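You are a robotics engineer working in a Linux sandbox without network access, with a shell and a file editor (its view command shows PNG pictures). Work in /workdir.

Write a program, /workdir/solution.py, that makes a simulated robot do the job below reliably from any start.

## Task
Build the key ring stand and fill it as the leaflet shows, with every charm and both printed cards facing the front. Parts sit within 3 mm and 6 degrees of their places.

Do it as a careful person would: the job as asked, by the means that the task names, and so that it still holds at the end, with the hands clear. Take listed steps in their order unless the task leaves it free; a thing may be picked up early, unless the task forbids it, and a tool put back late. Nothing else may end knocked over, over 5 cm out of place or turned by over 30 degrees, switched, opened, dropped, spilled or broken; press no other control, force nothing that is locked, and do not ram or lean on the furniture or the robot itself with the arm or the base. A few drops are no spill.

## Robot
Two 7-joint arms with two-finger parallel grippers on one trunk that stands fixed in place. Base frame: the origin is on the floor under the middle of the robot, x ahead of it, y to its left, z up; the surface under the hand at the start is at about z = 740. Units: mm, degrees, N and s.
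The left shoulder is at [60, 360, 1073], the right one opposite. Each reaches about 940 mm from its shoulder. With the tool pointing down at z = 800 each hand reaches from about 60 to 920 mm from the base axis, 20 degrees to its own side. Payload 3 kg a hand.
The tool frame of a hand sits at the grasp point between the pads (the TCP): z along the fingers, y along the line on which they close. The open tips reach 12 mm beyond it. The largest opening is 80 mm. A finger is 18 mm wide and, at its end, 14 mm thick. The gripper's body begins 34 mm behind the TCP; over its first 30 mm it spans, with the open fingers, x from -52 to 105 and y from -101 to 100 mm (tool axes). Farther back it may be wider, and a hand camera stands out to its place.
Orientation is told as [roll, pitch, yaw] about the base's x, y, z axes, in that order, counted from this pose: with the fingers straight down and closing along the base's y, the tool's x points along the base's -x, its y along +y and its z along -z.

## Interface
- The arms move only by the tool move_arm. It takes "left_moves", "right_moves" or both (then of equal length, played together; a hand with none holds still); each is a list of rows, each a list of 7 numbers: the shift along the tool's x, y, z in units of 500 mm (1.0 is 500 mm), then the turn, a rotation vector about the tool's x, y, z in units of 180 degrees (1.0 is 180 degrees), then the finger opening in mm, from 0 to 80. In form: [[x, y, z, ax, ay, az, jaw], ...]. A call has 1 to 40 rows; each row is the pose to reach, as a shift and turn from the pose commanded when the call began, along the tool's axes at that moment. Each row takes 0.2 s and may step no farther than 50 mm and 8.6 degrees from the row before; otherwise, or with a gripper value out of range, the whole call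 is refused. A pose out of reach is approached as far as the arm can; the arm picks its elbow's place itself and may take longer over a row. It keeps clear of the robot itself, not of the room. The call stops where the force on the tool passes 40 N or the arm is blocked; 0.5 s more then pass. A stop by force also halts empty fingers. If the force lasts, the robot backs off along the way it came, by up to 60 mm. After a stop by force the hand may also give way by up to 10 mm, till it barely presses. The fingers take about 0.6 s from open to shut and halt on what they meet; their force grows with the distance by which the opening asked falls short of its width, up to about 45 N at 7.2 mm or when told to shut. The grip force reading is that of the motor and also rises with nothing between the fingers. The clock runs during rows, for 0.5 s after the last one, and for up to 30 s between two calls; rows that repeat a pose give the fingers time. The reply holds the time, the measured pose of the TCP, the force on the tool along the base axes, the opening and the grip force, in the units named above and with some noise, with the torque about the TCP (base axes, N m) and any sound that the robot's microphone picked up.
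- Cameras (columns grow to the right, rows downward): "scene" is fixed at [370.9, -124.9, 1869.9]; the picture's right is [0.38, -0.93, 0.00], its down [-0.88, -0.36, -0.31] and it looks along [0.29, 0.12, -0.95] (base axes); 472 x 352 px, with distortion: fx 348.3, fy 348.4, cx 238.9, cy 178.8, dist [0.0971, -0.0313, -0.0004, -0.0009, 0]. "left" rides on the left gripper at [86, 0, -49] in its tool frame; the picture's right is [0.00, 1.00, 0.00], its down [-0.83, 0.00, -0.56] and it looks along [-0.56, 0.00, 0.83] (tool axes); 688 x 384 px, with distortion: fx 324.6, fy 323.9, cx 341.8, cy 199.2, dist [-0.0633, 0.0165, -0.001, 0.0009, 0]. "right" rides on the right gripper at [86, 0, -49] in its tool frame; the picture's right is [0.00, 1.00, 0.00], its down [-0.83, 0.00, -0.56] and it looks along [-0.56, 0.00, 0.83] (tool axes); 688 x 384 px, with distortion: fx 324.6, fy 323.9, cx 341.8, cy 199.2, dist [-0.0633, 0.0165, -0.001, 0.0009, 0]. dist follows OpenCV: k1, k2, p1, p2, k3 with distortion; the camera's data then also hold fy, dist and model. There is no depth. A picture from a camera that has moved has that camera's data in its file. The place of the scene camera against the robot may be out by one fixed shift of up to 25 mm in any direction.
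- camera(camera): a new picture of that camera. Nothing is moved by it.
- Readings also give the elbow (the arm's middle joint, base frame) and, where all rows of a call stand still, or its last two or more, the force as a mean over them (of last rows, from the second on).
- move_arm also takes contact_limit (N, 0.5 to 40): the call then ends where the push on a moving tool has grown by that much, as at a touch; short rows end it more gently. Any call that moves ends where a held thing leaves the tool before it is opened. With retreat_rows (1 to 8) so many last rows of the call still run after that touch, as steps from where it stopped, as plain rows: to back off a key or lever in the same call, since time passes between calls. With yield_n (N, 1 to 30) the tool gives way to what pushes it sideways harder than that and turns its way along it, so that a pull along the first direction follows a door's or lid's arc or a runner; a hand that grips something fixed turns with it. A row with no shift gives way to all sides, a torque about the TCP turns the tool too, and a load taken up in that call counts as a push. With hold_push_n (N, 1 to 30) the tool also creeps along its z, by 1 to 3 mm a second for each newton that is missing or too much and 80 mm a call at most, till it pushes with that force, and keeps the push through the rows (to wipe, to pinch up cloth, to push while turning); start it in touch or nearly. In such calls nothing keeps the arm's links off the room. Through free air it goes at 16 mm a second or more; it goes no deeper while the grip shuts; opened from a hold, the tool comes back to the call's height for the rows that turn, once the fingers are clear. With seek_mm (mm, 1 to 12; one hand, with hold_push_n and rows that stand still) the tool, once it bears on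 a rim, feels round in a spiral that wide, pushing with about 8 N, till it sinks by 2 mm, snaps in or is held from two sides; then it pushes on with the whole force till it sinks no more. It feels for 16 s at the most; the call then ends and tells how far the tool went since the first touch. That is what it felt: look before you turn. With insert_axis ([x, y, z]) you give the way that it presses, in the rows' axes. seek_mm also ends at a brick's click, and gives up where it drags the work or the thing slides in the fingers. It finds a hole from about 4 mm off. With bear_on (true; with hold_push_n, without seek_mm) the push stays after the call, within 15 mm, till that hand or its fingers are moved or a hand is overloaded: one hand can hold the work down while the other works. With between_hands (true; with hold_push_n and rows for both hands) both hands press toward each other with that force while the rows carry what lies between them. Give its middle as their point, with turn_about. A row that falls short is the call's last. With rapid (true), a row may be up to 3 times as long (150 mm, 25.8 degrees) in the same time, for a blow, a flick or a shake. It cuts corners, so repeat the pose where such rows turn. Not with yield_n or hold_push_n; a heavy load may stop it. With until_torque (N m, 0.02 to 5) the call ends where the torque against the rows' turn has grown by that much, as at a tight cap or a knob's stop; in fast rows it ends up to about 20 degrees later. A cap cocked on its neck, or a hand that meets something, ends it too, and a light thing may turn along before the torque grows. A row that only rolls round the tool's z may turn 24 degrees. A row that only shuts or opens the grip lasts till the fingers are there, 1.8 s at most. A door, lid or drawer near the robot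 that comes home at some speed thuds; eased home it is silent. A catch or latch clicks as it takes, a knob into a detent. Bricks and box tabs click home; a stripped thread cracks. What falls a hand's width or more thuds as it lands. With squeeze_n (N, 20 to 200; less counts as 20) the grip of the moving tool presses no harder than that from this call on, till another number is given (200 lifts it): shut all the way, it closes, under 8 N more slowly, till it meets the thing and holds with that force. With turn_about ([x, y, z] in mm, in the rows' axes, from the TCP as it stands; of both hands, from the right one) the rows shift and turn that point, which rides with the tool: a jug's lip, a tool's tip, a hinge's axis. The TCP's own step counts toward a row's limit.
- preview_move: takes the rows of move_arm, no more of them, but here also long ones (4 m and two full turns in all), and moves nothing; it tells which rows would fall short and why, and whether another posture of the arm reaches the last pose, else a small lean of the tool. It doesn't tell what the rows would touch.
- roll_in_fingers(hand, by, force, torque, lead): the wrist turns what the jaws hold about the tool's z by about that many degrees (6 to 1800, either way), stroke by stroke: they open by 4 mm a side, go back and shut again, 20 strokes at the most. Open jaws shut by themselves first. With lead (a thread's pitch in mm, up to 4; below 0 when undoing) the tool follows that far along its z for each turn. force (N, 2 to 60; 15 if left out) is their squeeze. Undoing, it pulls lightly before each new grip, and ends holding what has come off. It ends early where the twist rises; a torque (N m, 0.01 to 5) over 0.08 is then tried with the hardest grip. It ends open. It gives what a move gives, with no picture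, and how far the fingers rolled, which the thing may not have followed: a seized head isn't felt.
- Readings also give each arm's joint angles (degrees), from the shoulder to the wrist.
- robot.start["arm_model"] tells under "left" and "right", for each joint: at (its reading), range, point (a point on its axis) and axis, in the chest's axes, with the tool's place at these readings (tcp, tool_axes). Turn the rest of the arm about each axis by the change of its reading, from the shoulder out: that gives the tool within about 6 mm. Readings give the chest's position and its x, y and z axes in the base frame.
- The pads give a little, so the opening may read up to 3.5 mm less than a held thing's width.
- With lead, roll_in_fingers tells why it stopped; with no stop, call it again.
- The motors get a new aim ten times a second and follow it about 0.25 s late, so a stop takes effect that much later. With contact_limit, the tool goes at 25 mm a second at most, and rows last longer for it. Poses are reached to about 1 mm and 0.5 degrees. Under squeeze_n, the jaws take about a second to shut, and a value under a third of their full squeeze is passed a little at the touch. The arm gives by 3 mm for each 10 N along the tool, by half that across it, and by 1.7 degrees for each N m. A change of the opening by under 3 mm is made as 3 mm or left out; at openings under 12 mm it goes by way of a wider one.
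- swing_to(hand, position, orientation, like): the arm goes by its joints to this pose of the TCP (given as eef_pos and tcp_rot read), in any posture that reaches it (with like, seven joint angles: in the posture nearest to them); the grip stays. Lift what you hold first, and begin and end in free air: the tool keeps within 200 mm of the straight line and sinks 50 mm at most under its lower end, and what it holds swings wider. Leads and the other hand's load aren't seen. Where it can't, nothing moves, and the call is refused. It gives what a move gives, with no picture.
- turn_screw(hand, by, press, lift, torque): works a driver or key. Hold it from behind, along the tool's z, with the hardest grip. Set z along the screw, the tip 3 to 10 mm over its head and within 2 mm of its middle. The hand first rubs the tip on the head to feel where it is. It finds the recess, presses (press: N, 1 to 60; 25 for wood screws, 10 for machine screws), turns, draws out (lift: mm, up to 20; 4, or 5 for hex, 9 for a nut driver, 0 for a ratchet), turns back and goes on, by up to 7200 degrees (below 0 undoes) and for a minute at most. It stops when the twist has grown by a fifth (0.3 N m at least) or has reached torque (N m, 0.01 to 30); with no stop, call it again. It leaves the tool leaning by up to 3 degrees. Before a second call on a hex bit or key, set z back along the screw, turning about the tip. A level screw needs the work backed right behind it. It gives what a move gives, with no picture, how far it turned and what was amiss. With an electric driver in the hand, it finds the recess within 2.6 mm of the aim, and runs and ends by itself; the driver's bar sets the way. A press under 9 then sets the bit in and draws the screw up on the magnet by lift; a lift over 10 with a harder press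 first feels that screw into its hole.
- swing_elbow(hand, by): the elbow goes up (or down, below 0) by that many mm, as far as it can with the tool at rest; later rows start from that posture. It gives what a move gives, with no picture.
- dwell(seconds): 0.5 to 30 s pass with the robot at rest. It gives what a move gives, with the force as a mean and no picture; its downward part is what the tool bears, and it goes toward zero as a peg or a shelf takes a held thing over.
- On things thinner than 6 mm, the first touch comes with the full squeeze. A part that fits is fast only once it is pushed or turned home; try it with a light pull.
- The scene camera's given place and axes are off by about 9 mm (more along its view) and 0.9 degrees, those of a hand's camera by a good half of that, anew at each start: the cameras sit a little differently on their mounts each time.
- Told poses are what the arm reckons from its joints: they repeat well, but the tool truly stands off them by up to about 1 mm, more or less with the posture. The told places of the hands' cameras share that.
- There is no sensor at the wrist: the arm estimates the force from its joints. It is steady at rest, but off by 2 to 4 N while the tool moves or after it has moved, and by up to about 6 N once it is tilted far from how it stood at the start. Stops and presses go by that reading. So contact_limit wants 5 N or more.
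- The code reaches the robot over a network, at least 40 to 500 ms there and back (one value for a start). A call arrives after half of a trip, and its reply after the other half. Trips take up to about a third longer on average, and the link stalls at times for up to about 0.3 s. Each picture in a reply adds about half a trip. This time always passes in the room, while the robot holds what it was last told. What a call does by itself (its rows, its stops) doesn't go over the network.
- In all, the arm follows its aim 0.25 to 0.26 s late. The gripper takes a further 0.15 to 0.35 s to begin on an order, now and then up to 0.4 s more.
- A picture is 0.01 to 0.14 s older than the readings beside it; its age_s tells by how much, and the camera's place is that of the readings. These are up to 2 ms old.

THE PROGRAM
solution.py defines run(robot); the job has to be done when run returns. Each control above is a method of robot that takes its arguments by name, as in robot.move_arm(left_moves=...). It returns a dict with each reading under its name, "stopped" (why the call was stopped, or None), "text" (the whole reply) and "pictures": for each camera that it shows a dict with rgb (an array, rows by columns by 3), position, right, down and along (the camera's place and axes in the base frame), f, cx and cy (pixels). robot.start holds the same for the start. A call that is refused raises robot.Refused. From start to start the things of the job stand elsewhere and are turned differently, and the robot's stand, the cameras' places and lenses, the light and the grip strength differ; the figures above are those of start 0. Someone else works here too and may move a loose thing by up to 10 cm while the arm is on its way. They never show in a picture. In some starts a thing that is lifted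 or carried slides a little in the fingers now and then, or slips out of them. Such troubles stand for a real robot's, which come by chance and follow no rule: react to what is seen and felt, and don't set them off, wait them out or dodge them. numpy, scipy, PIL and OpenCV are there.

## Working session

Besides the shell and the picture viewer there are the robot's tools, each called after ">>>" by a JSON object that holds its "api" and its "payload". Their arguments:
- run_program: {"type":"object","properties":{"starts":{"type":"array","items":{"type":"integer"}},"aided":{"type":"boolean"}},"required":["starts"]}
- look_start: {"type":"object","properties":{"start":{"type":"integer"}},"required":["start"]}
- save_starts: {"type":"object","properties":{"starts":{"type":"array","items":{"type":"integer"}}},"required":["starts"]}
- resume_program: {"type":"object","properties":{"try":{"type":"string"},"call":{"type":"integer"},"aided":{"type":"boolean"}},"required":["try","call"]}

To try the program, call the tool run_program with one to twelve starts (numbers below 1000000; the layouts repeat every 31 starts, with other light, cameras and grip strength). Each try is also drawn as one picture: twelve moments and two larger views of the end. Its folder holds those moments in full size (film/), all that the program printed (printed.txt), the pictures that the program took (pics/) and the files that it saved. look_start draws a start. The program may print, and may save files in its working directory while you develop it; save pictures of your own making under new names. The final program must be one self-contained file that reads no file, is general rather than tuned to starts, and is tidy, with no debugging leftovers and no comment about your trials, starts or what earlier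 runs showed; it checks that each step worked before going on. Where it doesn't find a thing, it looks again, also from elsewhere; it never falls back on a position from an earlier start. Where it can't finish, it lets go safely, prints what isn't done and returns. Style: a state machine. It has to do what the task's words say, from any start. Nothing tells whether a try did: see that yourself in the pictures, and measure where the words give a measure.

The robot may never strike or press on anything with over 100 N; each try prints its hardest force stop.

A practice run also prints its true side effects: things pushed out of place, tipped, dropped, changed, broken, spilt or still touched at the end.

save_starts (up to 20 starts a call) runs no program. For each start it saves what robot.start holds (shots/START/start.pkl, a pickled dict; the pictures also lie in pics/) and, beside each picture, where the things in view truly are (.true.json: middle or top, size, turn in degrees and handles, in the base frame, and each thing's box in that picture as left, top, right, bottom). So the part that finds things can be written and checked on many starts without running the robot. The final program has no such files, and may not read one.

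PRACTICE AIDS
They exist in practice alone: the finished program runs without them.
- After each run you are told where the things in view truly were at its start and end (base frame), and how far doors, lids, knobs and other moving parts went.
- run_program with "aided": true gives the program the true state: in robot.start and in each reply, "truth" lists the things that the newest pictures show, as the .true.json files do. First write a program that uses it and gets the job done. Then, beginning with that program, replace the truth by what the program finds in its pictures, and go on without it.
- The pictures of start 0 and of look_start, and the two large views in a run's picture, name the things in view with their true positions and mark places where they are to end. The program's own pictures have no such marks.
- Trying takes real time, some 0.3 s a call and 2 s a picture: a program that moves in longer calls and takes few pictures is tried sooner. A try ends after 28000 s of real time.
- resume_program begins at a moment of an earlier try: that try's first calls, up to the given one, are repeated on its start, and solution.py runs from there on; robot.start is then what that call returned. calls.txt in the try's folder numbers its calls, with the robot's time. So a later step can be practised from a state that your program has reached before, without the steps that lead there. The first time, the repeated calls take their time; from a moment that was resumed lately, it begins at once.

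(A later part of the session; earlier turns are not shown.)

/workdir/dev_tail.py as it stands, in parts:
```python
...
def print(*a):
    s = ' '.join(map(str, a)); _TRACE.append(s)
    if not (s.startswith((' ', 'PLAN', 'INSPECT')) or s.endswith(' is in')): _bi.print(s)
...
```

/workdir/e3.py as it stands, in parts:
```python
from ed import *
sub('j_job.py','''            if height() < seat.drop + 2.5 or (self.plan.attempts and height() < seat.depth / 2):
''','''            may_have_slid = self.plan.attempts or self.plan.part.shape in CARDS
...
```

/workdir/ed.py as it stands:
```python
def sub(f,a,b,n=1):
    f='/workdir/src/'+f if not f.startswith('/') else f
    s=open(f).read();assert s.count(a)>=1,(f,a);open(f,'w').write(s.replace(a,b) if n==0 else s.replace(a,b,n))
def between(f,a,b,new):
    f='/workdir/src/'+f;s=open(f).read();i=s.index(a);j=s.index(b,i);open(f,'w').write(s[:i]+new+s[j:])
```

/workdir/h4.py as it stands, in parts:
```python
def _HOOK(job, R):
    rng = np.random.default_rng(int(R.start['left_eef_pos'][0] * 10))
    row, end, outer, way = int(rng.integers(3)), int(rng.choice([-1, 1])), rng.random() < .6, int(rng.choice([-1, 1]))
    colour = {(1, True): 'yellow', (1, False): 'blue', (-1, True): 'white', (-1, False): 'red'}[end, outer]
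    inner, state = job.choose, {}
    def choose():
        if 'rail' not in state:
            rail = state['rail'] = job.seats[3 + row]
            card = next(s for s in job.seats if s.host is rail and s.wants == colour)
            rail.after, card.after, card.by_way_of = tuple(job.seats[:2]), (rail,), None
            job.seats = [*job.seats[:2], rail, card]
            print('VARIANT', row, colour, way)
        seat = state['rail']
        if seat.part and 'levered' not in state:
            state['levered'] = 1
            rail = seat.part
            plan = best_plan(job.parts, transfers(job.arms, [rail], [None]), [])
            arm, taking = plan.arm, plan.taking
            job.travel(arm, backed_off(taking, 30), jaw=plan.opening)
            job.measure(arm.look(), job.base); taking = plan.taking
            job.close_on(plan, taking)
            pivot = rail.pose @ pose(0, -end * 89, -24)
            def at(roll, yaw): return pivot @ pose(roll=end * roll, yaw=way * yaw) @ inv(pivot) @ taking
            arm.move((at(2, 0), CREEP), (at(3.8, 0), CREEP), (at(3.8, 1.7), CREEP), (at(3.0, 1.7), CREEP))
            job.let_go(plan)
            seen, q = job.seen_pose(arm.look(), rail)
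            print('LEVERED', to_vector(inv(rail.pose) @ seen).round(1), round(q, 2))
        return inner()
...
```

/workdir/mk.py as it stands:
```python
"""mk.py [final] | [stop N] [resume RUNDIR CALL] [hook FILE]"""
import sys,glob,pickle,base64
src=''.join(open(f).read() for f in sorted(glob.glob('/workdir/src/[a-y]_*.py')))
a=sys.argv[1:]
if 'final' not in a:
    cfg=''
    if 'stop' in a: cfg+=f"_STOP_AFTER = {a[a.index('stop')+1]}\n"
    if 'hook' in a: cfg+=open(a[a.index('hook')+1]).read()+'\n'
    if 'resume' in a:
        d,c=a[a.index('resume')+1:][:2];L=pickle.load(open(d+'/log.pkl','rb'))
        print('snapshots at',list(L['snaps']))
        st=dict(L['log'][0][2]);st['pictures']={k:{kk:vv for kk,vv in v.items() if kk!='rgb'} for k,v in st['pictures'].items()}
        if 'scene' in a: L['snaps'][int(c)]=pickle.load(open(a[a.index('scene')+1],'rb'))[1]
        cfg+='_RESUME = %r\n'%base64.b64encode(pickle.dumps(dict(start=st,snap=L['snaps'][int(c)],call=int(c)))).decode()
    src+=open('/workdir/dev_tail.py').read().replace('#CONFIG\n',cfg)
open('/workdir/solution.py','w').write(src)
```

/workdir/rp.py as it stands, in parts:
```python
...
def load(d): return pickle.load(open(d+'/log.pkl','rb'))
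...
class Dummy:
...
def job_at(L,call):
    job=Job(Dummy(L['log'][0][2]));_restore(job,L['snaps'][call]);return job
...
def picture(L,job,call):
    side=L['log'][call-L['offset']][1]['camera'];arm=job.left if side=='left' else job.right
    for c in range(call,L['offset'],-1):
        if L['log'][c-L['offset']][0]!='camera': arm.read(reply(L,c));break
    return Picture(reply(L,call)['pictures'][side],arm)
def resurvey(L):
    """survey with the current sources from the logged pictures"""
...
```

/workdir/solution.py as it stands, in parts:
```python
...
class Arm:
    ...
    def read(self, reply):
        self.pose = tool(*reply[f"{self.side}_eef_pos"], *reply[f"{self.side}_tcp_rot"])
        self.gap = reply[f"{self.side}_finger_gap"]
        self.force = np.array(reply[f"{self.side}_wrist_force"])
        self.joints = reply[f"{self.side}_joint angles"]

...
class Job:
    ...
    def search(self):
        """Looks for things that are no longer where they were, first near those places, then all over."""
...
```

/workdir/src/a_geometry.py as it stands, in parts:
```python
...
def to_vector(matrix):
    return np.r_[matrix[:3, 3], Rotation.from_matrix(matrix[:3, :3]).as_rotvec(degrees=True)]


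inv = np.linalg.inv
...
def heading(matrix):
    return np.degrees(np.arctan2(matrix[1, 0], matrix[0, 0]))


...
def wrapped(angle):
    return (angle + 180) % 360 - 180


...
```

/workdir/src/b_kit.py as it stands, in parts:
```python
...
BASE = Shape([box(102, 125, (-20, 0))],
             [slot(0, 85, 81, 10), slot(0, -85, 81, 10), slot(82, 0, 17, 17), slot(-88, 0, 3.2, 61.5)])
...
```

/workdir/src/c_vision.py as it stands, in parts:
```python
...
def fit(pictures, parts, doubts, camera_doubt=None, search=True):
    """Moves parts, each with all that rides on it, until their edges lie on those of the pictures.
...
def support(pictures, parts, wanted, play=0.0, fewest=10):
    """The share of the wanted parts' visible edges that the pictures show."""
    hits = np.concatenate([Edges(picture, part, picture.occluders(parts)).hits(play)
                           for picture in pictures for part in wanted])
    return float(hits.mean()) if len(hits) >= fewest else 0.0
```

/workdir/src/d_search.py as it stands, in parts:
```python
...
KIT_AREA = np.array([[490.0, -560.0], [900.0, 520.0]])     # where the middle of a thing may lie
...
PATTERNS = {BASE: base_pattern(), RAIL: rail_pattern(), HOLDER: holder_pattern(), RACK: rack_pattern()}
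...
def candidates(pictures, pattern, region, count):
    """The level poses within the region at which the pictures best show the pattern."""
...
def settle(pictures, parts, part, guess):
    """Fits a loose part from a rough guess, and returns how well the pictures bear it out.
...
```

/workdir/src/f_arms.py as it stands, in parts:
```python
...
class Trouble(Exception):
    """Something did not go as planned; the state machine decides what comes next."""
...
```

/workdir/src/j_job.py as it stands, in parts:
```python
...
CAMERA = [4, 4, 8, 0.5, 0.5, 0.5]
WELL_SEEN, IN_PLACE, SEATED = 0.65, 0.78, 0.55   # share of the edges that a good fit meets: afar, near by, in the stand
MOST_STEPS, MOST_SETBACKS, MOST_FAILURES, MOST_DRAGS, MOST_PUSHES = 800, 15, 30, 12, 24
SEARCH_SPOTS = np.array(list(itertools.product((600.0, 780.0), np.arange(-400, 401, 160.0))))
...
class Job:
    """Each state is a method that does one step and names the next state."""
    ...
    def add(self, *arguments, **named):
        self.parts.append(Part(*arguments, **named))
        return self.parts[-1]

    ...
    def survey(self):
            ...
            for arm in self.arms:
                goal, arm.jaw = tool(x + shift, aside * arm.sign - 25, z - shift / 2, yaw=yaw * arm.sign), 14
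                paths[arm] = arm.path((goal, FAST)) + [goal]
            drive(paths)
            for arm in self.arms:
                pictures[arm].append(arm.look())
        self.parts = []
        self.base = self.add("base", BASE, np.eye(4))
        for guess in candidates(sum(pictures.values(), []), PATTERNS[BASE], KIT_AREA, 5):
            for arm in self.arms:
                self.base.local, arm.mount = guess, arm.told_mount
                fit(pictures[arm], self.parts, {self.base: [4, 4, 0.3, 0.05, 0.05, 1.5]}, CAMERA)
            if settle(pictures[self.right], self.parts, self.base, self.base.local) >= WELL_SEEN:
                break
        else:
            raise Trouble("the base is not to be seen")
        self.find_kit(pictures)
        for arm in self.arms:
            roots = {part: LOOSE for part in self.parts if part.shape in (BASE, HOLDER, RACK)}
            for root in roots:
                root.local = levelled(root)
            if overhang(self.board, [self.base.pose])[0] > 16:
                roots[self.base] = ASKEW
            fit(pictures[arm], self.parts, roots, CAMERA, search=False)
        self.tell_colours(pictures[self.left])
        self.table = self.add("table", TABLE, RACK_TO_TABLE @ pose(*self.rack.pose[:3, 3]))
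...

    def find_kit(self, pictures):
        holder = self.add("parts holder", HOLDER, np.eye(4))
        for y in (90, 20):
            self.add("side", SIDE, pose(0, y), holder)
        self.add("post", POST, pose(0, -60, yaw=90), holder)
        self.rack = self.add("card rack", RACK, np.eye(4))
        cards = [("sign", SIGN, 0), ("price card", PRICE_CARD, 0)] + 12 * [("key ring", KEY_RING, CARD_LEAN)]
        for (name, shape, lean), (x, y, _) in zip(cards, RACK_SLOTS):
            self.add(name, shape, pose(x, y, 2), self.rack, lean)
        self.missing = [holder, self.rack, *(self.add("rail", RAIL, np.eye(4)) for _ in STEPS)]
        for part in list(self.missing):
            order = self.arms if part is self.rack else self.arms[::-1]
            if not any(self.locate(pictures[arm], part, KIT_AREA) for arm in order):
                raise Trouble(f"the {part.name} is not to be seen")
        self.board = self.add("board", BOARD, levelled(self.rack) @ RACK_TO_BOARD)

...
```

```bash
cd /workdir && cat > t87.py <<'E'
from rp import *
import sys,time,os
for d in sys.argv[1:]:
    L=load(d)
    if L['offset'] or not L['snaps']: continue
    true=job_at(L,min(L['snaps']));tb=true.base.pose
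    job=Job(Dummy(L['log'][0][2]))
    cs=[k for k,l in enumerate(L['log']) if l[0]=='camera'][:10]
    P=[picture(L,job,c) for c in cs];pictures={a:[p for p in P if p.arm is a] for a in job.arms}
    job.parts=[];job.base=job.add('base',BASE,np.eye(4))
    def rank(C): return next((k for k,g in enumerate(C) if np.linalg.norm((g-tb)[:2,3])<22 and abs(wrapped(2*(heading(g)-heading(tb))))<12),'-')
    t=time.time();C=candidates(P,PATTERNS[BASE],KIT_AREA,5);t=time.time()-t
    singles=[rank(candidates([P[i]],PATTERNS[BASE],KIT_AREA,3)) for i in (0,1,4,5)]
    out=[]
    for arm,tarm in zip(job.arms,true.arms):
        arm.mount=tarm.mount;job.base.local=tb
        out.append(round(support(pictures[arm],job.parts,[job.base]),2));out.append(int(np.linalg.norm(to_vector(inv(arm.told_mount)@arm.mount)[:3])))
    print(d[5:],'rank',rank(C),'singles',*singles,'q/err',out,round(t,1),flush=True)
E
ls -d runs/04[789]_* runs/052_* runs/043_* > /tmp/l; split -n l/2 /tmp/l /tmp/l_; (timeout 150 python t87.py $(cat /tmp/l_aa) > /tmp/o1 & timeout 150 python t87.py $(cat /tmp/l_ab) >/tmp/o2; wait); cat /tmp/o1 /tmp/o2
```

```text
043_start155 rank 0 singles 0 0 0 0 q/err [0.8, 8, 0.89, 5] 1.7
043_start156 rank 0 singles 0 0 0 0 q/err [0.86, 7, 0.87, 5] 1.4
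043_start157 rank 0 singles 0 0 0 0 q/err [0.94, 4, 0.88, 7] 1.5
043_start158 rank 0 singles 0 0 0 0 q/err [0.63, 3, 0.88, 4] 1.3
043_start159 rank 0 singles 0 0 0 0 q/err [0.83, 11, 0.9, 3] 1.5
043_start160 rank 0 singles 0 0 0 0 q/err [0.86, 5, 0.8, 8] 1.5
043_start161 rank 0 singles 0 0 0 0 q/err [0.76, 6, 0.89, 6] 1.6
043_start163 rank 0 singles 0 0 0 0 q/err [0.75, 5, 0.89, 6] 1.7
047_start200 rank 4 singles 0 0 0 0 q/err [0.8, 12, 0.88, 2] 1.4
047_start201 rank 0 singles 0 0 0 0 q/err [0.9, 3, 0.87, 2] 1.4
047_start202 rank 0 singles 0 0 0 0 q/err [0.66, 7, 0.87, 9] 1.4
047_start203 rank 0 singles 0 0 0 1 q/err [0.58, 6, 0.88, 20] 1.2
047_start204 rank 0 singles 0 0 0 0 q/err [0.66, 5, 0.89, 10] 1.3
047_start205 rank 0 singles 0 0 0 0 q/err [0.85, 2, 0.87, 3] 1.3
047_start206 rank 0 singles 0 0 0 0 q/err [0.9, 10, 0.85, 7] 1.2
047_start207 rank 0 singles 0 0 0 0 q/err [0.82, 8, 0.9, 3] 1.2
047_start208 rank 0 singles 0 0 0 0 q/err [0.84, 0, 0.87, 1] 1.5
047_start209 rank 4 singles 0 0 0 0 q/err [0.79, 2, 0.89, 7] 1.4
048_start210 rank 0 singles 0 0 0 0 q/err [0.49, 12, 0.81, 3] 1.3
048_start211 rank 0 singles 0 0 0 0 q/err [0.85, 12, 0.9, 4] 1.3
048_start212 rank 0 singles 0 0 0 0 q/err [0.72, 5, 0.89, 4] 1.2
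048_start213 rank 0 singles 0 0 0 0 q/err [0.79, 10, 0.84, 3] 1.5
048_start214 rank 0 singles 0 0 0 0 q/err [0.79, 5, 0.88, 4] 1.5
048_start215 rank 0 singles 0 0 0 0 q/err [0.73, 5, 0.86, 8] 1.4
048_start217 rank 0 singles 0 0 0 0 q/err [0.89, 13, 0.89, 6] 1.4
048_start218 rank 0 singles 0 0 0 0 q/err [0.87, 7, 0.87, 9] 1.3
048_start219 rank 0 singles 0 0 0 0 q/err [0.89, 7, 0.88, 3] 1.6
048_start220 rank 0 singles 0 0 0 0 q/err [0.76, 12, 0.89, 5] 1.3
048_start221 rank 0 singles 0 0 0 0 q/err [0.88, 3, 0.88, 5] 1.6
049_start222 rank 0 singles 0 0 0 0 q/err [0.86, 9, 0.82, 1] 1.4
049_start223 rank 0 singles 0 0 0 0 q/err [0.83, 8, 0.9, 6] 1.4
049_start224 rank 0 singles 0 0 0 0 q/err [0.92, 5, 0.86, 8] 1.4
049_start225 rank 0 singles 0 0 0 0 q/err [0.84, 14, 0.9, 4] 1.5
049_start226 rank 0 singles 0 0 0 0 q/err [0.83, 2, 0.87, 5] 1.4
049_start227 rank 0 singles 0 0 0 0 q/err [0.88, 10, 0.87, 5] 1.4
049_start228 rank 0 singles 0 0 0 0 q/err [0.83, 2, 0.88, 8] 1.3
049_start229 rank 0 singles 0 0 0 0 q/err [0.82, 6, 0.86, 5] 1.3
049_start230 rank 0 singles 0 0 0 0 q/err [0.91, 7, 0.84, 9] 1.5
049_start235 rank 0 singles 0 0 0 0 q/err [0.64, 12, 0.89, 12] 1.4
049_start236 rank 0 singles 0 0 0 0 q/err [0.88, 6, 0.92, 6] 1.6
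049_start243 rank 0 singles 0 - 0 0 q/err [0.83, 5, 0.86, 10] 1.3
052_start250 rank 0 singles 0 0 0 0 q/err [0.86, 9, 0.88, 6] 1.4
052_start252 rank 0 singles 0 0 0 0 q/err [0.86, 5, 0.9, 5] 1.2
052_start253 rank 0 singles 0 0 0 0 q/err [0.51, 8, 0.79, 17] 1.2
052_start254 rank 0 singles 0 0 0 0 q/err [0.82, 10, 0.92, 4] 1.2
052_start255 rank 0 singles 0 0 0 0 q/err [0.53, 5, 0.88, 6] 1.3
052_start257 rank - singles 0 0 0 0 q/err [0.64, 14, 0.87, 10] 1.4
052_start258 rank 0 singles 0 0 0 0 q/err [0.86, 4, 0.9, 9] 1.4
```

```bash
cd /workdir && python - <<'E'
from ed import *
J='j_job.py'
between(J,'''        for guess in candidates(sum(pictures.values(), [])''','''        self.find_kit(pictures)
''','''        if not any(self.find_base(picture, pictures) for pair in zip(*pictures.values()) for picture in pair):
            raise Trouble("the base is not to be seen")
''')
sub(J,'''    def find_kit(self, pictures):
''','''    def find_base(self, first, pictures):
        """Takes the likeliest place in one picture, and fits the base and each camera's mount from there."""
        first.arm.mount = first.arm.told_mount
        guess = candidates([first], PATTERNS[BASE], KIT_AREA, 1)[0]
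        for arm in self.arms:
            self.base.local, arm.mount = guess, arm.told_mount
            fit(pictures[arm], self.parts, {self.base: [4, 4, 0.3, 0.05, 0.05, 1.5]}, CAMERA)
            quality = settle(pictures[arm], self.parts, self.base, self.base.local)
            self.log.append(round(quality,2))
            if quality < 0.72:
                return False
        return True

    def find_kit(self, pictures):
''')
E
cat > t88.py <<'E'
from rp import *
import sys,time,os
for d in sys.argv[1:]:
    L=load(d)
    if L['offset'] or not L['snaps']: continue
    true=job_at(L,min(L['snaps']));tb=true.base.pose
    job=Job(Dummy(L['log'][0][2]));job.log=[]
    cs=[k for k,l in enumerate(L['log']) if l[0]=='camera'][:10]
    P=[picture(L,job,c) for c in cs];pictures={a:[p for p in P if p.arm is a] for a in job.arms}
    job.parts=[];job.base=job.add('base',BASE,np.eye(4))
    ok=any(job.find_base(p,pictures) for p in P)
    print(d[5:],ok,job.log,'base',to_vector(inv(tb)@job.base.pose)[[0,1,5]].round(1),'mounts',*[np.linalg.norm(to_vector(inv(b.mount)@a.mount).reshape(2,3),axis=1).round(1) for a,b in zip(job.arms,true.arms)],flush=True)
E
ls -d runs/04[789]_* runs/052_* runs/043_* runs/041_* > /tmp/l; split -n l/2 /tmp/l /tmp/l_; (timeout 200 python t88.py $(cat /tmp/l_aa) > /tmp/o1 & timeout 200 python t88.py $(cat /tmp/l_ab) >/tmp/o2; wait); cat /tmp/o1 /tmp/o2
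```

```text
041_start118 True [0.85, 0.89] base [-0.1  0.1 -0. ] mounts [0.5 0.1] [0.2 0. ]
041_start120 True [0.86, 0.87] base [-0.  0.  0.] mounts [0.3 0. ] [0.4 0.1]
041_start121 True [0.89, 0.86] base [ 0.2 -0.1 -0. ] mounts [0.3 0.1] [0.5 0. ]
041_start122 True [0.87, 0.86] base [ 0.1 -0.  -0. ] mounts [0.1 0. ] [0.5 0.1]
041_start123 True [0.88, 0.87] base [ 0.2 -0.  -0. ] mounts [0.6 0.2] [0.8 0.1]
041_start140 True [0.89, 0.89] base [ 0.1  0.  -0. ] mounts [0.4 0.1] [0.6 0. ]
043_start155 True [0.89, 0.89] base [-0.   0.1  0. ] mounts [0.2 0. ] [0.4 0.1]
043_start156 True [0.86, 0.87] base [ 0.1 -0.1 -0.1] mounts [0.9 0.1] [0.5 0.1]
043_start157 True [0.91, 0.88] base [ 0.2 -0.1 -0.1] mounts [0.4 0.1] [0.6 0.1]
043_start158 True [0.89, 0.88] base [0.  0.1 0. ] mounts [0.4 0.1] [0.2 0. ]
043_start159 True [0.87, 0.9] base [-0.   0.1 -0. ] mounts [1.  0.1] [0.8 0.1]
043_start160 True [0.88, 0.8] base [ 0.4 -0.   0. ] mounts [0.4 0. ] [0.7 0. ]
043_start161 True [0.85, 0.89] base [-0.  0.  0.] mounts [1.1 0.1] [0.6 0. ]
043_start163 True [0.84, 0.89] base [-0.1  0.   0. ] mounts [0.2 0. ] [0.5 0.1]
047_start200 True [0.85, 0.88] base [ 0.   0.2 -0. ] mounts [0.5 0.1] [0.7 0.1]
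047_start201 True [0.93, 0.87] base [-0.  -0.2  0. ] mounts [0.5 0.1] [0.6 0.1]
047_start202 True [0.86, 0.87] base [ 0.1 -0.  -0. ] mounts [0.8 0.1] [0.1 0. ]
047_start203 True [0.88, 0.88] base [ 0.3 -0.2 -0.1] mounts [0.2 0. ] [0.5 0.1]
047_start204 True [0.91, 0.89] base [ 0.1  0.  -0. ] mounts [0.3 0.1] [0.5 0. ]
047_start205 True [0.9, 0.89] base [ 0.2 -0.2  0. ] mounts [1.5 0.1] [2.  0.1]
047_start206 True [0.91, 0.86] base [-0.2  0.1 -0.1] mounts [0.7 0.1] [0.7 0.1]
047_start207 True [0.9, 0.9] base [ 0. -0.  0.] mounts [0.3 0.1] [0.9 0.1]
047_start208 True [0.87, 0.86] base [ 0.1 -0.4 -0.1] mounts [0.3 0. ] [0.6 0.1]
047_start209 True [0.84, 0.89] base [ 0.  0. -0.] mounts [1.3 0.1] [0.6 0.1]
048_start210 True [0.87, 0.81] base [0.1 0.2 0. ] mounts [0.5 0.1] [1.2 0.1]
048_start211 True [0.87, 0.9] base [-0.1  0.  -0. ] mounts [0.3 0.1] [0.6 0.1]
048_start212 True [0.89, 0.88] base [0.1 0.  0. ] mounts [0.3 0.1] [0.4 0. ]
048_start213 True [0.88, 0.84] base [ 0.1 -0.  -0. ] mounts [0.4 0. ] [0.7 0.1]
048_start214 True [0.88, 0.88] base [ 0.1 -0.  -0. ] mounts [0.8 0.2] [0.6 0.1]
048_start215 True [0.86, 0.85] base [-0.  -0.1 -0. ] mounts [0.5 0.1] [0.3 0. ]
048_start216 True [0.85, 0.87] base [ 0.  0. -0.] mounts [0.3 0.1] [0.5 0. ]
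048_start217 True [0.89, 0.89] base [0.2 0.  0.1] mounts [0.3 0.1] [0.3 0. ]
048_start218 True [0.86, 0.87] base [0.1 0.1 0. ] mounts [0.3 0.1] [1.  0.1]
048_start219 True [0.88, 0.87] base [ 0.1 -0.1 -0. ] mounts [0.6 0.1] [0.7 0.1]
048_start220 True [0.81, 0.89] base [0.1 0.4 0.1] mounts [0.3 0. ] [0.7 0.2]
048_start221 True [0.86, 0.88] base [-0.1  0.1 -0. ] mounts [0.3 0. ] [0.8 0.1]
049_start222 True [0.87, 0.81] base [0.6 0.1 0.1] mounts [0.6 0.1] [1.1 0.1]
049_start223 True [0.85, 0.89] base [ 0.  0. -0.] mounts [0.6 0.1] [1.2 0.1]
049_start224 True [0.87, 0.85] base [ 0.1  0.2 -0.1] mounts [0.1 0.1] [0.8 0.1]
049_start225 True [0.84, 0.9] base [ 0.  0. -0.] mounts [0.5 0.1] [0.8 0.1]
049_start226 True [0.86, 0.86] base [ 0. -0. -0.] mounts [0.5 0.1] [0.8 0.1]
049_start227 True [0.88, 0.88] base [ 0.1  0.  -0. ] mounts [0.1 0. ] [0.8 0.1]
049_start228 True [0.86, 0.88] base [ 0.1 -0.3 -0.1] mounts [0.3 0. ] [1.  0.2]
049_start229 True [0.86, 0.87] base [ 0.2 -0.  -0. ] mounts [0.3 0.1] [0.5 0. ]
049_start230 True [0.92, 0.84] base [-0.1 -0.1  0. ] mounts [0.2 0. ] [0.3 0. ]
049_start235 True [0.88, 0.89] base [ 0. -0.  0.] mounts [0.2 0.1] [0.4 0. ]
049_start236 True [0.88, 0.93] base [ 0.3 -0.3 -0. ] mounts [1.5 0. ] [1.9 0.1]
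049_start243 True [0.84, 0.85] base [-0.   0.1  0. ] mounts [0.4 0. ] [0.4 0. ]
052_start250 True [0.86, 0.89] base [ 0.1 -0.  -0. ] mounts [0.2 0. ] [0.6 0.1]
052_start252 True [0.87, 0.9] base [-0.1  0.  -0. ] mounts [1.  0.1] [1.  0.1]
052_start253 True [0.88, 0.8] base [ 0.2 -0.1  0. ] mounts [0.6 0.1] [0.6 0.1]
052_start254 True [0.89, 0.91] base [-0. -0.  0.] mounts [0.6 0.1] [0.4 0. ]
052_start255 True [0.85, 0.88] base [ 0.   0.2 -0.1] mounts [0.4 0.1] [0.9 0.1]
052_start257 True [0.87, 0.87] base [ 0.6 -0.2 -0.2] mounts [0.6 0.1] [0.6 0.2]
052_start258 True [0.86, 0.89] base [ 0.2 -0.1 -0.1] mounts [0.2 0.1] [0.6 0.1]
052_start259 True [0.83, 0.9] base [0.2 0.1 0. ] mounts [0.2 0. ] [0.4 0.1]
```

```bash
cd /workdir && python - <<'E'
from ed import *
J='j_job.py'
sub(J,'''            quality = settle(pictures[arm], self.parts, self.base, self.base.local)
            self.log.append(round(quality,2))
            if quality < 0.72:
''','''            if settle(pictures[arm], self.parts, self.base, self.base.local) < CALIBRATED:
''')
sub(J,'''MOST_STEPS, MOST_SETBACKS''','''CALIBRATED = 0.72                                # that share of the base's edges, once a camera's mount is fitted
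MOST_STEPS, MOST_SETBACKS''')
sub('/workdir/h4.py','''rail.after, card.after, card.by_way_of = tuple(job.seats[:2]), (rail,), None
            job.seats = [*job.seats[:2], rail, card]''','''rail.after, card.after, card.by_way_of = tuple(job.seats[:3]), (rail,), None
            job.seats = [*job.seats[:3], rail, card]''')
sub('/workdir/h4.py',"""rng.random() < .6""","""rng.random() < .6 or False""")
sub('/workdir/h4.py',"""    colour = {""","""    outer = outer or row > 0
    colour = {""")
E
cat > t89.py <<'E'
from rp import *
import sys,time,os
_settle=settle;LOG=[]
def settle(pictures,parts,part,guess):
    q=_settle(pictures,parts,part,guess);LOG.append(f"{part.name[:4]}{q:.2f}");return q
import rp,devlib
for m in (devlib,): m.settle=settle
_l=linear_sum_assignment
def lsa(M):
    r=_l(M);own=M[r];oth=np.array([min(M[i,k] for k in range(12) if k//3!=j//3) for i,j in zip(*r)])
    LOG.append(f"col{np.sqrt(own/oth).max():.2f}");return r
devlib.linear_sum_assignment=lsa
for d in sys.argv[1:]:
    L=load(d);LOG.clear()
    if L['offset'] or not L['snaps']: continue
    try: job=resurvey(L)
    except Exception as e: LOG.append(repr(e))
    print(d[5:],*LOG,flush=True)
E
ls -d runs/04[789]_* runs/052_* > /tmp/l; nohup nice python t89.py $(cat /tmp/l) > /tmp/o1 2>&1 &
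cd /workdir; python mk.py hook h4.py; python -c "import ast;ast.parse(open('solution.py').read())"
```

```text
(no output)
```

>>> {"api": "run_program", "payload": {"starts": [250,254,257,258,259]}}

```text
start 250: the program ran to its end; ended at 445 s after 244 calls; force stops 0; side effects: none; picture: runs/053_start250/film.png
truly, at the start (base frame, mm): key ring stand base middle [735.0, -30.0, 759.0], turned -90.0 degrees; stepped side middle [795.0, -230.0, 802.0], turned -90.0 degrees; stepped side middle [795.0, -300.0, 802.0], turned -90.0 degrees; slotted rail middle [558.0, -229.0, 761.0], turned -85.0 degrees; slotted rail middle [629.0, -325.0, 761.0], turned -90.0 degrees; slotted rail middle [686.0, -325.0, 761.0], turned -90.0 degrees; carded pig key ring middle [659.0, 238.0, 791.0], turned -90.0 degrees; carded pig key ring middle [584.0, 302.0, 791.0], turned -90.0 degrees; carded pig key ring middle [734.0, 366.0, 791.0], turned -90.0 degrees; carded bear key ring middle [584.0, 174.0, 791.0], turned -90.0 degrees; carded bear key ring middle [734.0, 238.0, 791.0], turned -90.0 degrees; carded bear key ring middle [659.0, 366.0, 791.0], turned -90.0 degrees; carded cat key ring middle [584.0, 366.0, 791.0], turned -90.0 degrees; carded cat key ring middle [659.0, 174.0, 791.0], turned -90.0 degrees; carded cat key ring middle [734.0, 302.0, 791.0], turned -90.0 degrees; carded frog key ring middle [659.0, 302.0, 791.0], turned -90.0 degrees
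truly, at the end (base frame, mm): key ring stand base middle [689.0, -6.0, 759.0], turned -92.0 degrees; stepped side middle [686.0, -90.0, 802.0], turned -92.0 degrees; stepped side middle [692.0, 79.0, 802.0], turned -92.0 degrees; slotted rail middle [641.0, -3.0, 795.0], turned -92.0 degrees; slotted rail middle [629.0, -325.0, 761.0], turned -90.0 degrees; slotted rail middle [684.0, -325.0, 761.0], turned -91.0 degrees; carded pig key ring middle [658.0, 238.0, 791.0], turned -90.0 degrees; carded pig key ring middle [584.0, 302.0, 791.0], turned -90.0 degrees; carded pig key ring middle [734.0, 366.0, 791.0], turned -90.0 degrees; carded bear key ring middle [635.0, 26.0, 829.0], turned -92.0 degrees; carded bear key ring middle [733.0, 238.0, 791.0], turned -90.0 degrees; carded bear key ring middle [659.0, 366.0, 791.0], turned -90.0 degrees; carded cat key ring middle [658.0, 174.0, 791.0], turned -90.0 degrees; carded cat key ring middle [734.0, 302.0, 791.0], turned -90.0 degrees; carded frog key ring middle [659.0, 302.0, 791.0], turned -90.0 degrees; carded frog key ring middle [733.0, 174.0, 791.0], turned -90.0 degrees
VARIANT 0 blue 1
take: stopped in row 5 (right hand): the held thing left the tool; the commanded pose is now the measured one
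FOUND post seated [ 795. -381.  852.] x [-0.  1. -0.] z [0. 0. 1.]
set_in: stopped in row 4 (right hand): the held thing left the tool; the commanded pose is now the measured one
FOUND post fallen [ 777. -440.  772.] x [-0.07  0.2  -0.98] z [ 0.76 -0.63 -0.18]
take: stopped in row 5 (left hand): the held thing left the tool; the commanded pose is now the measured one
FOUND rail fallen [ 557. -229.  761.] x [-1.   -0.08 -0.01] z [-0.01 -0.    1.  ]
LEVERED [-2.4 -1.6  5.7  3.4  0.3  1.7] 0.96
PRESS blue left
the stand is built and filled
END 444.9

start 254: the program ran to its end; ended at 369 s after 208 calls; force stops 0; side effects: none; picture: runs/053_start254/film.png
truly, at the start (base frame, mm): key ring stand base middle [733.0, -63.0, 759.0], turned -89.0 degrees; stepped side middle [795.0, -230.0, 802.0], turned -90.0 degrees; stepped side middle [795.0, -300.0, 802.0], turned -90.0 degrees; slotted rail middle [572.0, -325.0, 761.0], turned -90.0 degrees; slotted rail middle [629.0, -325.0, 761.0], turned -90.0 degrees; slotted rail middle [686.0, -325.0, 761.0], turned -90.0 degrees; carded pig key ring middle [659.0, 238.0, 791.0], turned -90.0 degrees; carded pig key ring middle [584.0, 302.0, 791.0], turned -90.0 degrees; carded pig key ring middle [734.0, 366.0, 791.0], turned -90.0 degrees; carded bear key ring middle [584.0, 174.0, 791.0], turned -90.0 degrees; carded bear key ring middle [734.0, 238.0, 791.0], turned -90.0 degrees; carded bear key ring middle [659.0, 366.0, 791.0], turned -90.0 degrees; carded cat key ring middle [584.0, 366.0, 791.0], turned -90.0 degrees; carded cat key ring middle [659.0, 174.0, 791.0], turned -90.0 degrees; carded cat key ring middle [734.0, 302.0, 791.0], turned -90.0 degrees; carded frog key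 ring middle [659.0, 302.0, 791.0], turned -90.0 degrees
truly, at the end (base frame, mm): key ring stand base middle [666.0, -7.0, 759.0], turned -92.0 degrees; stepped side middle [664.0, -92.0, 802.0], turned -92.0 degrees; stepped side middle [669.0, 78.0, 802.0], turned -92.0 degrees; slotted rail middle [715.0, -9.0, 851.0], turned 88.0 degrees; slotted rail middle [629.0, -325.0, 761.0], turned -90.0 degrees; slotted rail middle [685.0, -325.0, 761.0], turned -90.0 degrees; carded pig key ring middle [658.0, 238.0, 791.0], turned -90.0 degrees; carded pig key ring middle [583.0, 302.0, 791.0], turned -90.0 degrees; carded pig key ring middle [734.0, 366.0, 791.0], turned -90.0 degrees; carded bear key ring middle [583.0, 174.0, 791.0], turned -90.0 degrees; carded bear key ring middle [733.0, 238.0, 791.0], turned -90.0 degrees; carded bear key ring middle [659.0, 366.0, 791.0], turned -90.0 degrees; carded cat key ring middle [584.0, 366.0, 791.0], turned -90.0 degrees; carded cat key ring middle [658.0, 174.0, 791.0], turned -90.0 degrees; carded cat key ring middle [733.0, 302.0, 791.0], turned -90.0 degrees; carded frog key ring middle [658.0, 302.0, 791.0], turned -90.0 degrees
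VARIANT 2 white -1
set_in: stopped in row 4 (right hand): the held thing left the tool; the commanded pose is now the measured one
FOUND side fallen [ 737. -218.  775.] x [ 0.98  0.21 -0.04] z [-0.21  0.98  0.01]
LEVERED [-2.6  1.6  6.2 -2.1  0.1 -1.6] 0.99
PRESS white right
the stand is built and filled
END 369.0

start 257: the program ran to its end; ended at 285 s after 165 calls; force stops 0; side effects: none; picture: runs/053_start257/film.png
truly, at the start (base frame, mm): key ring stand base middle [735.0, -30.0, 759.0], turned -90.0 degrees; stepped side middle [795.0, -230.0, 802.0], turned -90.0 degrees; stepped side middle [795.0, -300.0, 802.0], turned -90.0 degrees; slotted rail middle [572.0, -325.0, 761.0], turned -90.0 degrees; slotted rail middle [629.0, -325.0, 761.0], turned -90.0 degrees; slotted rail middle [686.0, -295.0, 761.0], turned -94.0 degrees; carded pig key ring middle [659.0, 238.0, 791.0], turned -90.0 degrees; carded pig key ring middle [584.0, 302.0, 791.0], turned -90.0 degrees; carded pig key ring middle [734.0, 366.0, 791.0], turned -90.0 degrees; carded bear key ring middle [584.0, 174.0, 791.0], turned -90.0 degrees; carded bear key ring middle [734.0, 238.0, 791.0], turned -90.0 degrees; carded bear key ring middle [659.0, 366.0, 791.0], turned -90.0 degrees; carded cat key ring middle [584.0, 366.0, 791.0], turned -90.0 degrees; carded cat key ring middle [659.0, 174.0, 791.0], turned -90.0 degrees; carded cat key ring middle [734.0, 302.0, 791.0], turned -90.0 degrees; carded frog key ring middle [659.0, 302.0, 791.0], turned -90.0 degrees
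truly, at the end (base frame, mm): key ring stand base middle [665.0, -6.0, 759.0], turned -92.0 degrees; stepped side middle [662.0, -91.0, 802.0], turned -92.0 degrees; stepped side middle [668.0, 79.0, 802.0], turned -92.0 degrees; slotted rail middle [713.0, -7.0, 851.0], turned -92.0 degrees; slotted rail middle [629.0, -325.0, 761.0], turned -90.0 degrees; slotted rail middle [686.0, -295.0, 761.0], turned -94.0 degrees; carded pig key ring middle [658.0, 238.0, 791.0], turned -90.0 degrees; carded pig key ring middle [583.0, 302.0, 791.0], turned -90.0 degrees; carded pig key ring middle [733.0, 366.0, 791.0], turned -90.0 degrees; carded bear key ring middle [583.0, 174.0, 791.0], turned -90.0 degrees; carded bear key ring middle [733.0, 238.0, 791.0], turned -90.0 degrees; carded bear key ring middle [658.0, 366.0, 791.0], turned -90.0 degrees; carded cat key ring middle [583.0, 366.0, 791.0], turned -90.0 degrees; carded cat key ring middle [658.0, 174.0, 791.0], turned -90.0 degrees; carded cat key ring middle [733.0, 302.0, 791.0], turned -90.0 degrees; carded frog key ring middle [658.0, 302.0, 791.0], turned -90.0 degrees
VARIANT 2 white -1
LEVERED [-1.8  1.2  4.8 -3.1 -0.  -1.5] 0.95
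PRESS white right
the stand is built and filled
END 285.2

start 258: the program ran to its end; ended at 236 s after 158 calls; force stops 0; side effects: none; picture: runs/053_start258/film.png
truly, at the start (base frame, mm): key ring stand base middle [735.0, -30.0, 759.0], turned -90.0 degrees; stepped side middle [795.0, -230.0, 802.0], turned -90.0 degrees; stepped side middle [795.0, -300.0, 802.0], turned -90.0 degrees; slotted rail middle [567.0, -248.0, 761.0], turned 86.0 degrees; slotted rail middle [629.0, -325.0, 761.0], turned -90.0 degrees; slotted rail middle [680.0, -357.0, 761.0], turned 92.0 degrees; carded pig key ring middle [659.0, 238.0, 791.0], turned -90.0 degrees; carded pig key ring middle [584.0, 302.0, 791.0], turned -90.0 degrees; carded pig key ring middle [734.0, 366.0, 791.0], turned -90.0 degrees; carded bear key ring middle [584.0, 174.0, 791.0], turned -90.0 degrees; carded bear key ring middle [734.0, 238.0, 791.0], turned -90.0 degrees; carded bear key ring middle [659.0, 366.0, 791.0], turned -90.0 degrees; carded cat key ring middle [584.0, 366.0, 791.0], turned -90.0 degrees; carded cat key ring middle [659.0, 174.0, 791.0], turned -90.0 degrees; carded cat key ring middle [734.0, 302.0, 791.0], turned -90.0 degrees; carded frog key ring middle [659.0, 302.0, 791.0], turned -90.0 degrees
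truly, at the end (base frame, mm): key ring stand base middle [666.0, 3.0, 759.0], turned -92.0 degrees; stepped side middle [663.0, -82.0, 802.0], turned -92.0 degrees; stepped side middle [669.0, 89.0, 802.0], turned -92.0 degrees; slotted rail middle [714.0, 2.0, 851.0], turned 88.0 degrees; slotted rail middle [629.0, -325.0, 761.0], turned -90.0 degrees; slotted rail middle [680.0, -357.0, 761.0], turned 92.0 degrees; carded pig key ring middle [658.0, 238.0, 791.0], turned -90.0 degrees; carded pig key ring middle [712.0, 87.0, 885.0], turned -92.0 degrees; carded pig key ring middle [733.0, 366.0, 791.0], turned -90.0 degrees; carded bear key ring middle [583.0, 174.0, 791.0], turned -90.0 degrees; carded bear key ring middle [733.0, 238.0, 791.0], turned -90.0 degrees; carded bear key ring middle [658.0, 366.0, 791.0], turned -90.0 degrees; carded cat key ring middle [583.0, 366.0, 791.0], turned -90.0 degrees; carded cat key ring middle [658.0, 174.0, 791.0], turned -90.0 degrees; carded cat key ring middle [733.0, 302.0, 791.0], turned -90.0 degrees; carded frog key ring middle [658.0, 302.0, 791.0], turned -90.0 degrees
VARIANT 2 yellow -1
LEVERED [ 3.  -1.   5.4  3.5  0.5 -1.9] 1.0
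PRESS yellow left
the stand is built and filled
END 235.6

start 259: the program ran to its end; ended at 269 s after 172 calls; force stops 0; side effects: none; picture: runs/053_start259/film.png
truly, at the start (base frame, mm): key ring stand base middle [705.0, -56.0, 759.0], turned 5.0 degrees; stepped side middle [795.0, -230.0, 802.0], turned -90.0 degrees; stepped side middle [795.0, -300.0, 802.0], turned -90.0 degrees; slotted rail middle [572.0, -325.0, 761.0], turned -90.0 degrees; slotted rail middle [629.0, -325.0, 761.0], turned -90.0 degrees; slotted rail middle [686.0, -325.0, 761.0], turned -90.0 degrees; carded pig key ring middle [659.0, 238.0, 791.0], turned -90.0 degrees; carded pig key ring middle [584.0, 302.0, 791.0], turned -90.0 degrees; carded pig key ring middle [734.0, 366.0, 791.0], turned -90.0 degrees; carded bear key ring middle [584.0, 174.0, 791.0], turned -90.0 degrees; carded bear key ring middle [734.0, 238.0, 791.0], turned -90.0 degrees; carded bear key ring middle [659.0, 366.0, 791.0], turned -90.0 degrees; carded cat key ring middle [584.0, 366.0, 791.0], turned -90.0 degrees; carded cat key ring middle [659.0, 174.0, 791.0], turned -90.0 degrees; carded cat key ring middle [734.0, 302.0, 791.0], turned -90.0 degrees; carded frog key ring middle [659.0, 302.0, 791.0], turned -90.0 degrees
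truly, at the end (base frame, mm): key ring stand base middle [663.0, -6.0, 759.0], turned -88.0 degrees; stepped side middle [661.0, 78.0, 802.0], turned -88.0 degrees; stepped side middle [665.0, -91.0, 802.0], turned -88.0 degrees; slotted rail middle [663.0, -7.0, 823.0], turned -88.0 degrees; slotted rail middle [629.0, -325.0, 761.0], turned -90.0 degrees; slotted rail middle [686.0, -325.0, 761.0], turned -90.0 degrees; carded pig key ring middle [658.0, 238.0, 791.0], turned -90.0 degrees; carded pig key ring middle [584.0, 302.0, 791.0], turned -90.0 degrees; carded pig key ring middle [734.0, 366.0, 791.0], turned -90.0 degrees; carded bear key ring middle [583.0, 174.0, 791.0], turned -90.0 degrees; carded bear key ring middle [733.0, 238.0, 791.0], turned -90.0 degrees; carded bear key ring middle [659.0, 366.0, 791.0], turned -90.0 degrees; carded cat key ring middle [584.0, 366.0, 791.0], turned -90.0 degrees; carded cat key ring middle [658.0, 174.0, 791.0], turned -90.0 degrees; carded cat key ring middle [734.0, 302.0, 791.0], turned -90.0 degrees; carded frog key ring middle [659.0, 302.0, 791.0], turned -90.0 degrees
VARIANT 1 white 1
LEVERED [ 2.5  2.1  5.4 -3.1  0.4  1.4] 0.98
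PRESS white right
the stand is built and filled
END 268.9
```

```bash
cd /workdir; cat /tmp/o1 | tail -70; ps aux | grep python | head; python mk.py final; awk 'length>120' solution.py | wc -l; wc -l solution.py; python -m pyflakes solution.py 2>&1 | head
```

```text
047_start200 base0.85 base0.88 part0.86 card0.83 rail0.92 rail0.94 rail0.92 col0.36
047_start201 base0.93 base0.87 part0.87 card0.87 rail0.90 rail0.96 rail0.95 col0.76
047_start202 base0.86 base0.87 part0.82 card0.82 rail0.90 rail0.94 rail0.88 col0.73
047_start203 base0.88 base0.88 part0.87 card0.88 rail0.94 rail0.90 rail0.94 col0.68
047_start204 base0.91 base0.89 part0.87 card0.86 rail0.95 rail0.92 rail0.94 col0.96
047_start205 base0.90 base0.89 part0.79 card0.83 rail0.89 rail0.89 rail0.94 col0.46
047_start206 base0.91 base0.86 part0.86 card0.86 rail0.92 rail0.95 rail0.93 col0.80
047_start207 base0.90 base0.90 part0.86 card0.86 rail0.91 rail0.93 rail0.92 col0.93
047_start208 base0.87 base0.86 part0.87 card0.84 rail0.95 rail0.93 rail0.95 col0.53
047_start209 base0.84 base0.89 part0.80 card0.83 rail0.91 rail0.96 rail0.91 col0.40
048_start210 base0.87 base0.81 part0.86 card0.82 rail0.93 rail0.92 rail0.95 col0.64
048_start211 base0.87 base0.90 part0.86 card0.86 rail0.95 rail0.88 rail0.93 col0.39
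048_start212 base0.89 base0.88 part0.88 card0.87 rail0.95 rail0.93 rail0.95 col0.36
048_start213 base0.88 base0.84 part0.81 card0.86 rail0.87 rail0.88 rail0.91 col0.56
048_start214 base0.88 base0.88 part0.87 card0.85 rail0.92 rail0.96 rail0.96 col0.47
048_start215 base0.86 base0.85 part0.82 card0.83 rail0.91 rail0.91 rail0.89 col0.51
048_start216 base0.85 base0.87 part0.86 card0.84 rail0.92 rail0.92 rail0.88 col0.46
048_start217 base0.89 base0.89 part0.87 card0.82 rail0.91 rail0.96 rail0.96 col0.64
048_start218 base0.86 base0.87 part0.86 card0.85 rail0.90 rail0.95 rail0.92 col0.39
048_start219 base0.88 base0.87 part0.88 card0.85 rail0.94 rail0.96 rail0.94 col0.78
048_start220 base0.81 base0.89 part0.86 card0.82 rail0.95 rail0.93 rail0.87 col0.35
048_start221 base0.86 base0.88 part0.82 card0.87 rail0.88 rail0.92 rail0.89 col0.67
049_start222 base0.87 base0.81 part0.84 card0.82 rail0.89 rail0.95 rail0.97 col0.64
049_start223 base0.85 base0.89 part0.82 card0.86 rail0.92 rail0.94 rail0.88 col1.23
049_start224 base0.87 base0.85 part0.84 card0.87 rail0.91 rail0.96 rail0.90 col0.85
049_start225 base0.84 base0.90 part0.86 card0.86 rail0.96 rail0.94 rail0.89 col0.67
049_start226 base0.86 base0.86 part0.85 card0.85 rail0.94 rail0.94 rail0.92 col1.03
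049_start227 base0.88 base0.88 part0.86 card0.85 rail0.88 rail0.95 rail0.88 col0.54
049_start228 base0.86 base0.88 part0.84 card0.88 rail0.90 rail0.92 rail0.91 col0.80
049_start229 base0.86 base0.87 part0.87 card0.85 rail0.89 rail0.95 rail0.96 col0.36
049_start230 base0.92 base0.84 part0.84 card0.87 rail0.94 rail0.90 rail0.94 col0.75
049_start235 base0.88 base0.89 part0.84 card0.81 rail0.91 rail0.95 rail0.85 col0.57
049_start236 base0.88 base0.93 part0.87 card0.88 rail0.90 rail0.93 rail0.92 col0.36
049_start243 base0.84 base0.85 part0.87 card0.85 rail0.89 rail0.92 rail0.94 col0.54
052_start250 base0.86 base0.89 part0.85 card0.87 rail0.92 rail0.96 rail0.92 col0.67
052_start252 base0.87 base0.90 part0.85 card0.84 rail0.96 rail0.96 rail0.90 col0.79
052_start253 base0.88 base0.80 part0.82 card0.81 rail0.91 rail0.91 rail0.89 col0.44
052_start254 base0.89 base0.91 part0.88 card0.84 rail0.91 rail0.96 rail0.95 col0.49
052_start255 base0.85 base0.88 part0.86 card0.86 rail0.90 rail0.95 rail0.93 col0.45
052_start257 base0.87 base0.87 part0.88 card0.86 rail0.93 rail0.95 rail0.96 col0.57
052_start258 base0.86 base0.89 part0.86 card0.85 rail0.89 rail0.93 rail0.93 col0.35
052_start259 base0.83 base0.90 part0.88 card0.83 rail0.93 rail0.94 rail0.96 col0.61
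agent    20257  0.0  0.0   4320  2672 ?        S    06:37   0:00 grep python
0
2322 solution.py
python3.13: No module named pyflakes
```

```bash
cd /workdir; python - <<'E'
import ast,re,collections
s=open('solution.py').read()
t=ast.parse(s)
names=collections.Counter(re.findall(r'[A-Za-z_]\w*',s))
for n in ast.walk(t):
    if isinstance(n,(ast.FunctionDef,ast.ClassDef)) and names[n.name]<2: print('unused def',n.name)
    if isinstance(n,ast.Name) and isinstance(n.ctx,ast.Store) and names[n.id]<2: print('unused',n.id,n.lineno)
    if isinstance(n,ast.Attribute) and isinstance(n.ctx,ast.Store) and names[n.attr]<2: print('unused attr',n.attr,n.lineno)
    if isinstance(n,(ast.Import,ast.ImportFrom)):
        for a in n.names:
            if names[(a.asname or a.name).split('.')[0]]<2: print('unused import',a.name)
print([l for l in s.splitlines() if re.search(r'open\(|pickle|imwrite|imread|truth|DEBUG|TODO|hook|start \d|trial',l)])
E
head -40 solution.py; grep -n "print(" solution.py
```

```text
[]
"""Builds the key ring stand and fills it in the order of the leaflet.

The hand cameras are calibrated on the kit, and every part is measured by fitting its edges just
before it is taken and just before it is set in. Units: mm, degrees; poses are 4 x 4 matrices.
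"""
import itertools
from contextlib import suppress
from dataclasses import dataclass, replace
from enum import Enum
from functools import cache, cached_property

import cv2
import numpy as np
from scipy.ndimage import gaussian_filter1d
from scipy.optimize import least_squares, linear_sum_assignment
from scipy.spatial import KDTree
from scipy.spatial.transform import Rotation


# ------------------------------------------------------------------------------------ geometry

def pose(x=0.0, y=0.0, z=0.0, roll=0.0, pitch=0.0, yaw=0.0):
    matrix = np.eye(4)
    matrix[:3, :3] = Rotation.from_euler("xyz", [roll, pitch, yaw], degrees=True).as_matrix()
    matrix[:3, 3] = x, y, z
    return matrix


def from_vector(vector):
    """The pose made of a shift and a rotation vector."""
    matrix = pose(*vector[:3])
    matrix[:3, :3] = Rotation.from_rotvec(vector[3:], degrees=True).as_matrix()
    return matrix


def to_vector(matrix):
    return np.r_[matrix[:3, 3], Rotation.from_matrix(matrix[:3, :3]).as_rotvec(degrees=True)]


inv = np.linalg.inv
1564:        print("not done: " + ", ".join(undone) if undone else "the stand is built and filled")
1568:        print(f"{state.value}: {trouble}")
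1797:            print(f"the {seat.label} has to wait")
2069:            print(f"{seat.label} is in")
2128:            print(f"the {part.name} is not to be found")
2290:            print(f"a {part.name} may not be fully home")
```

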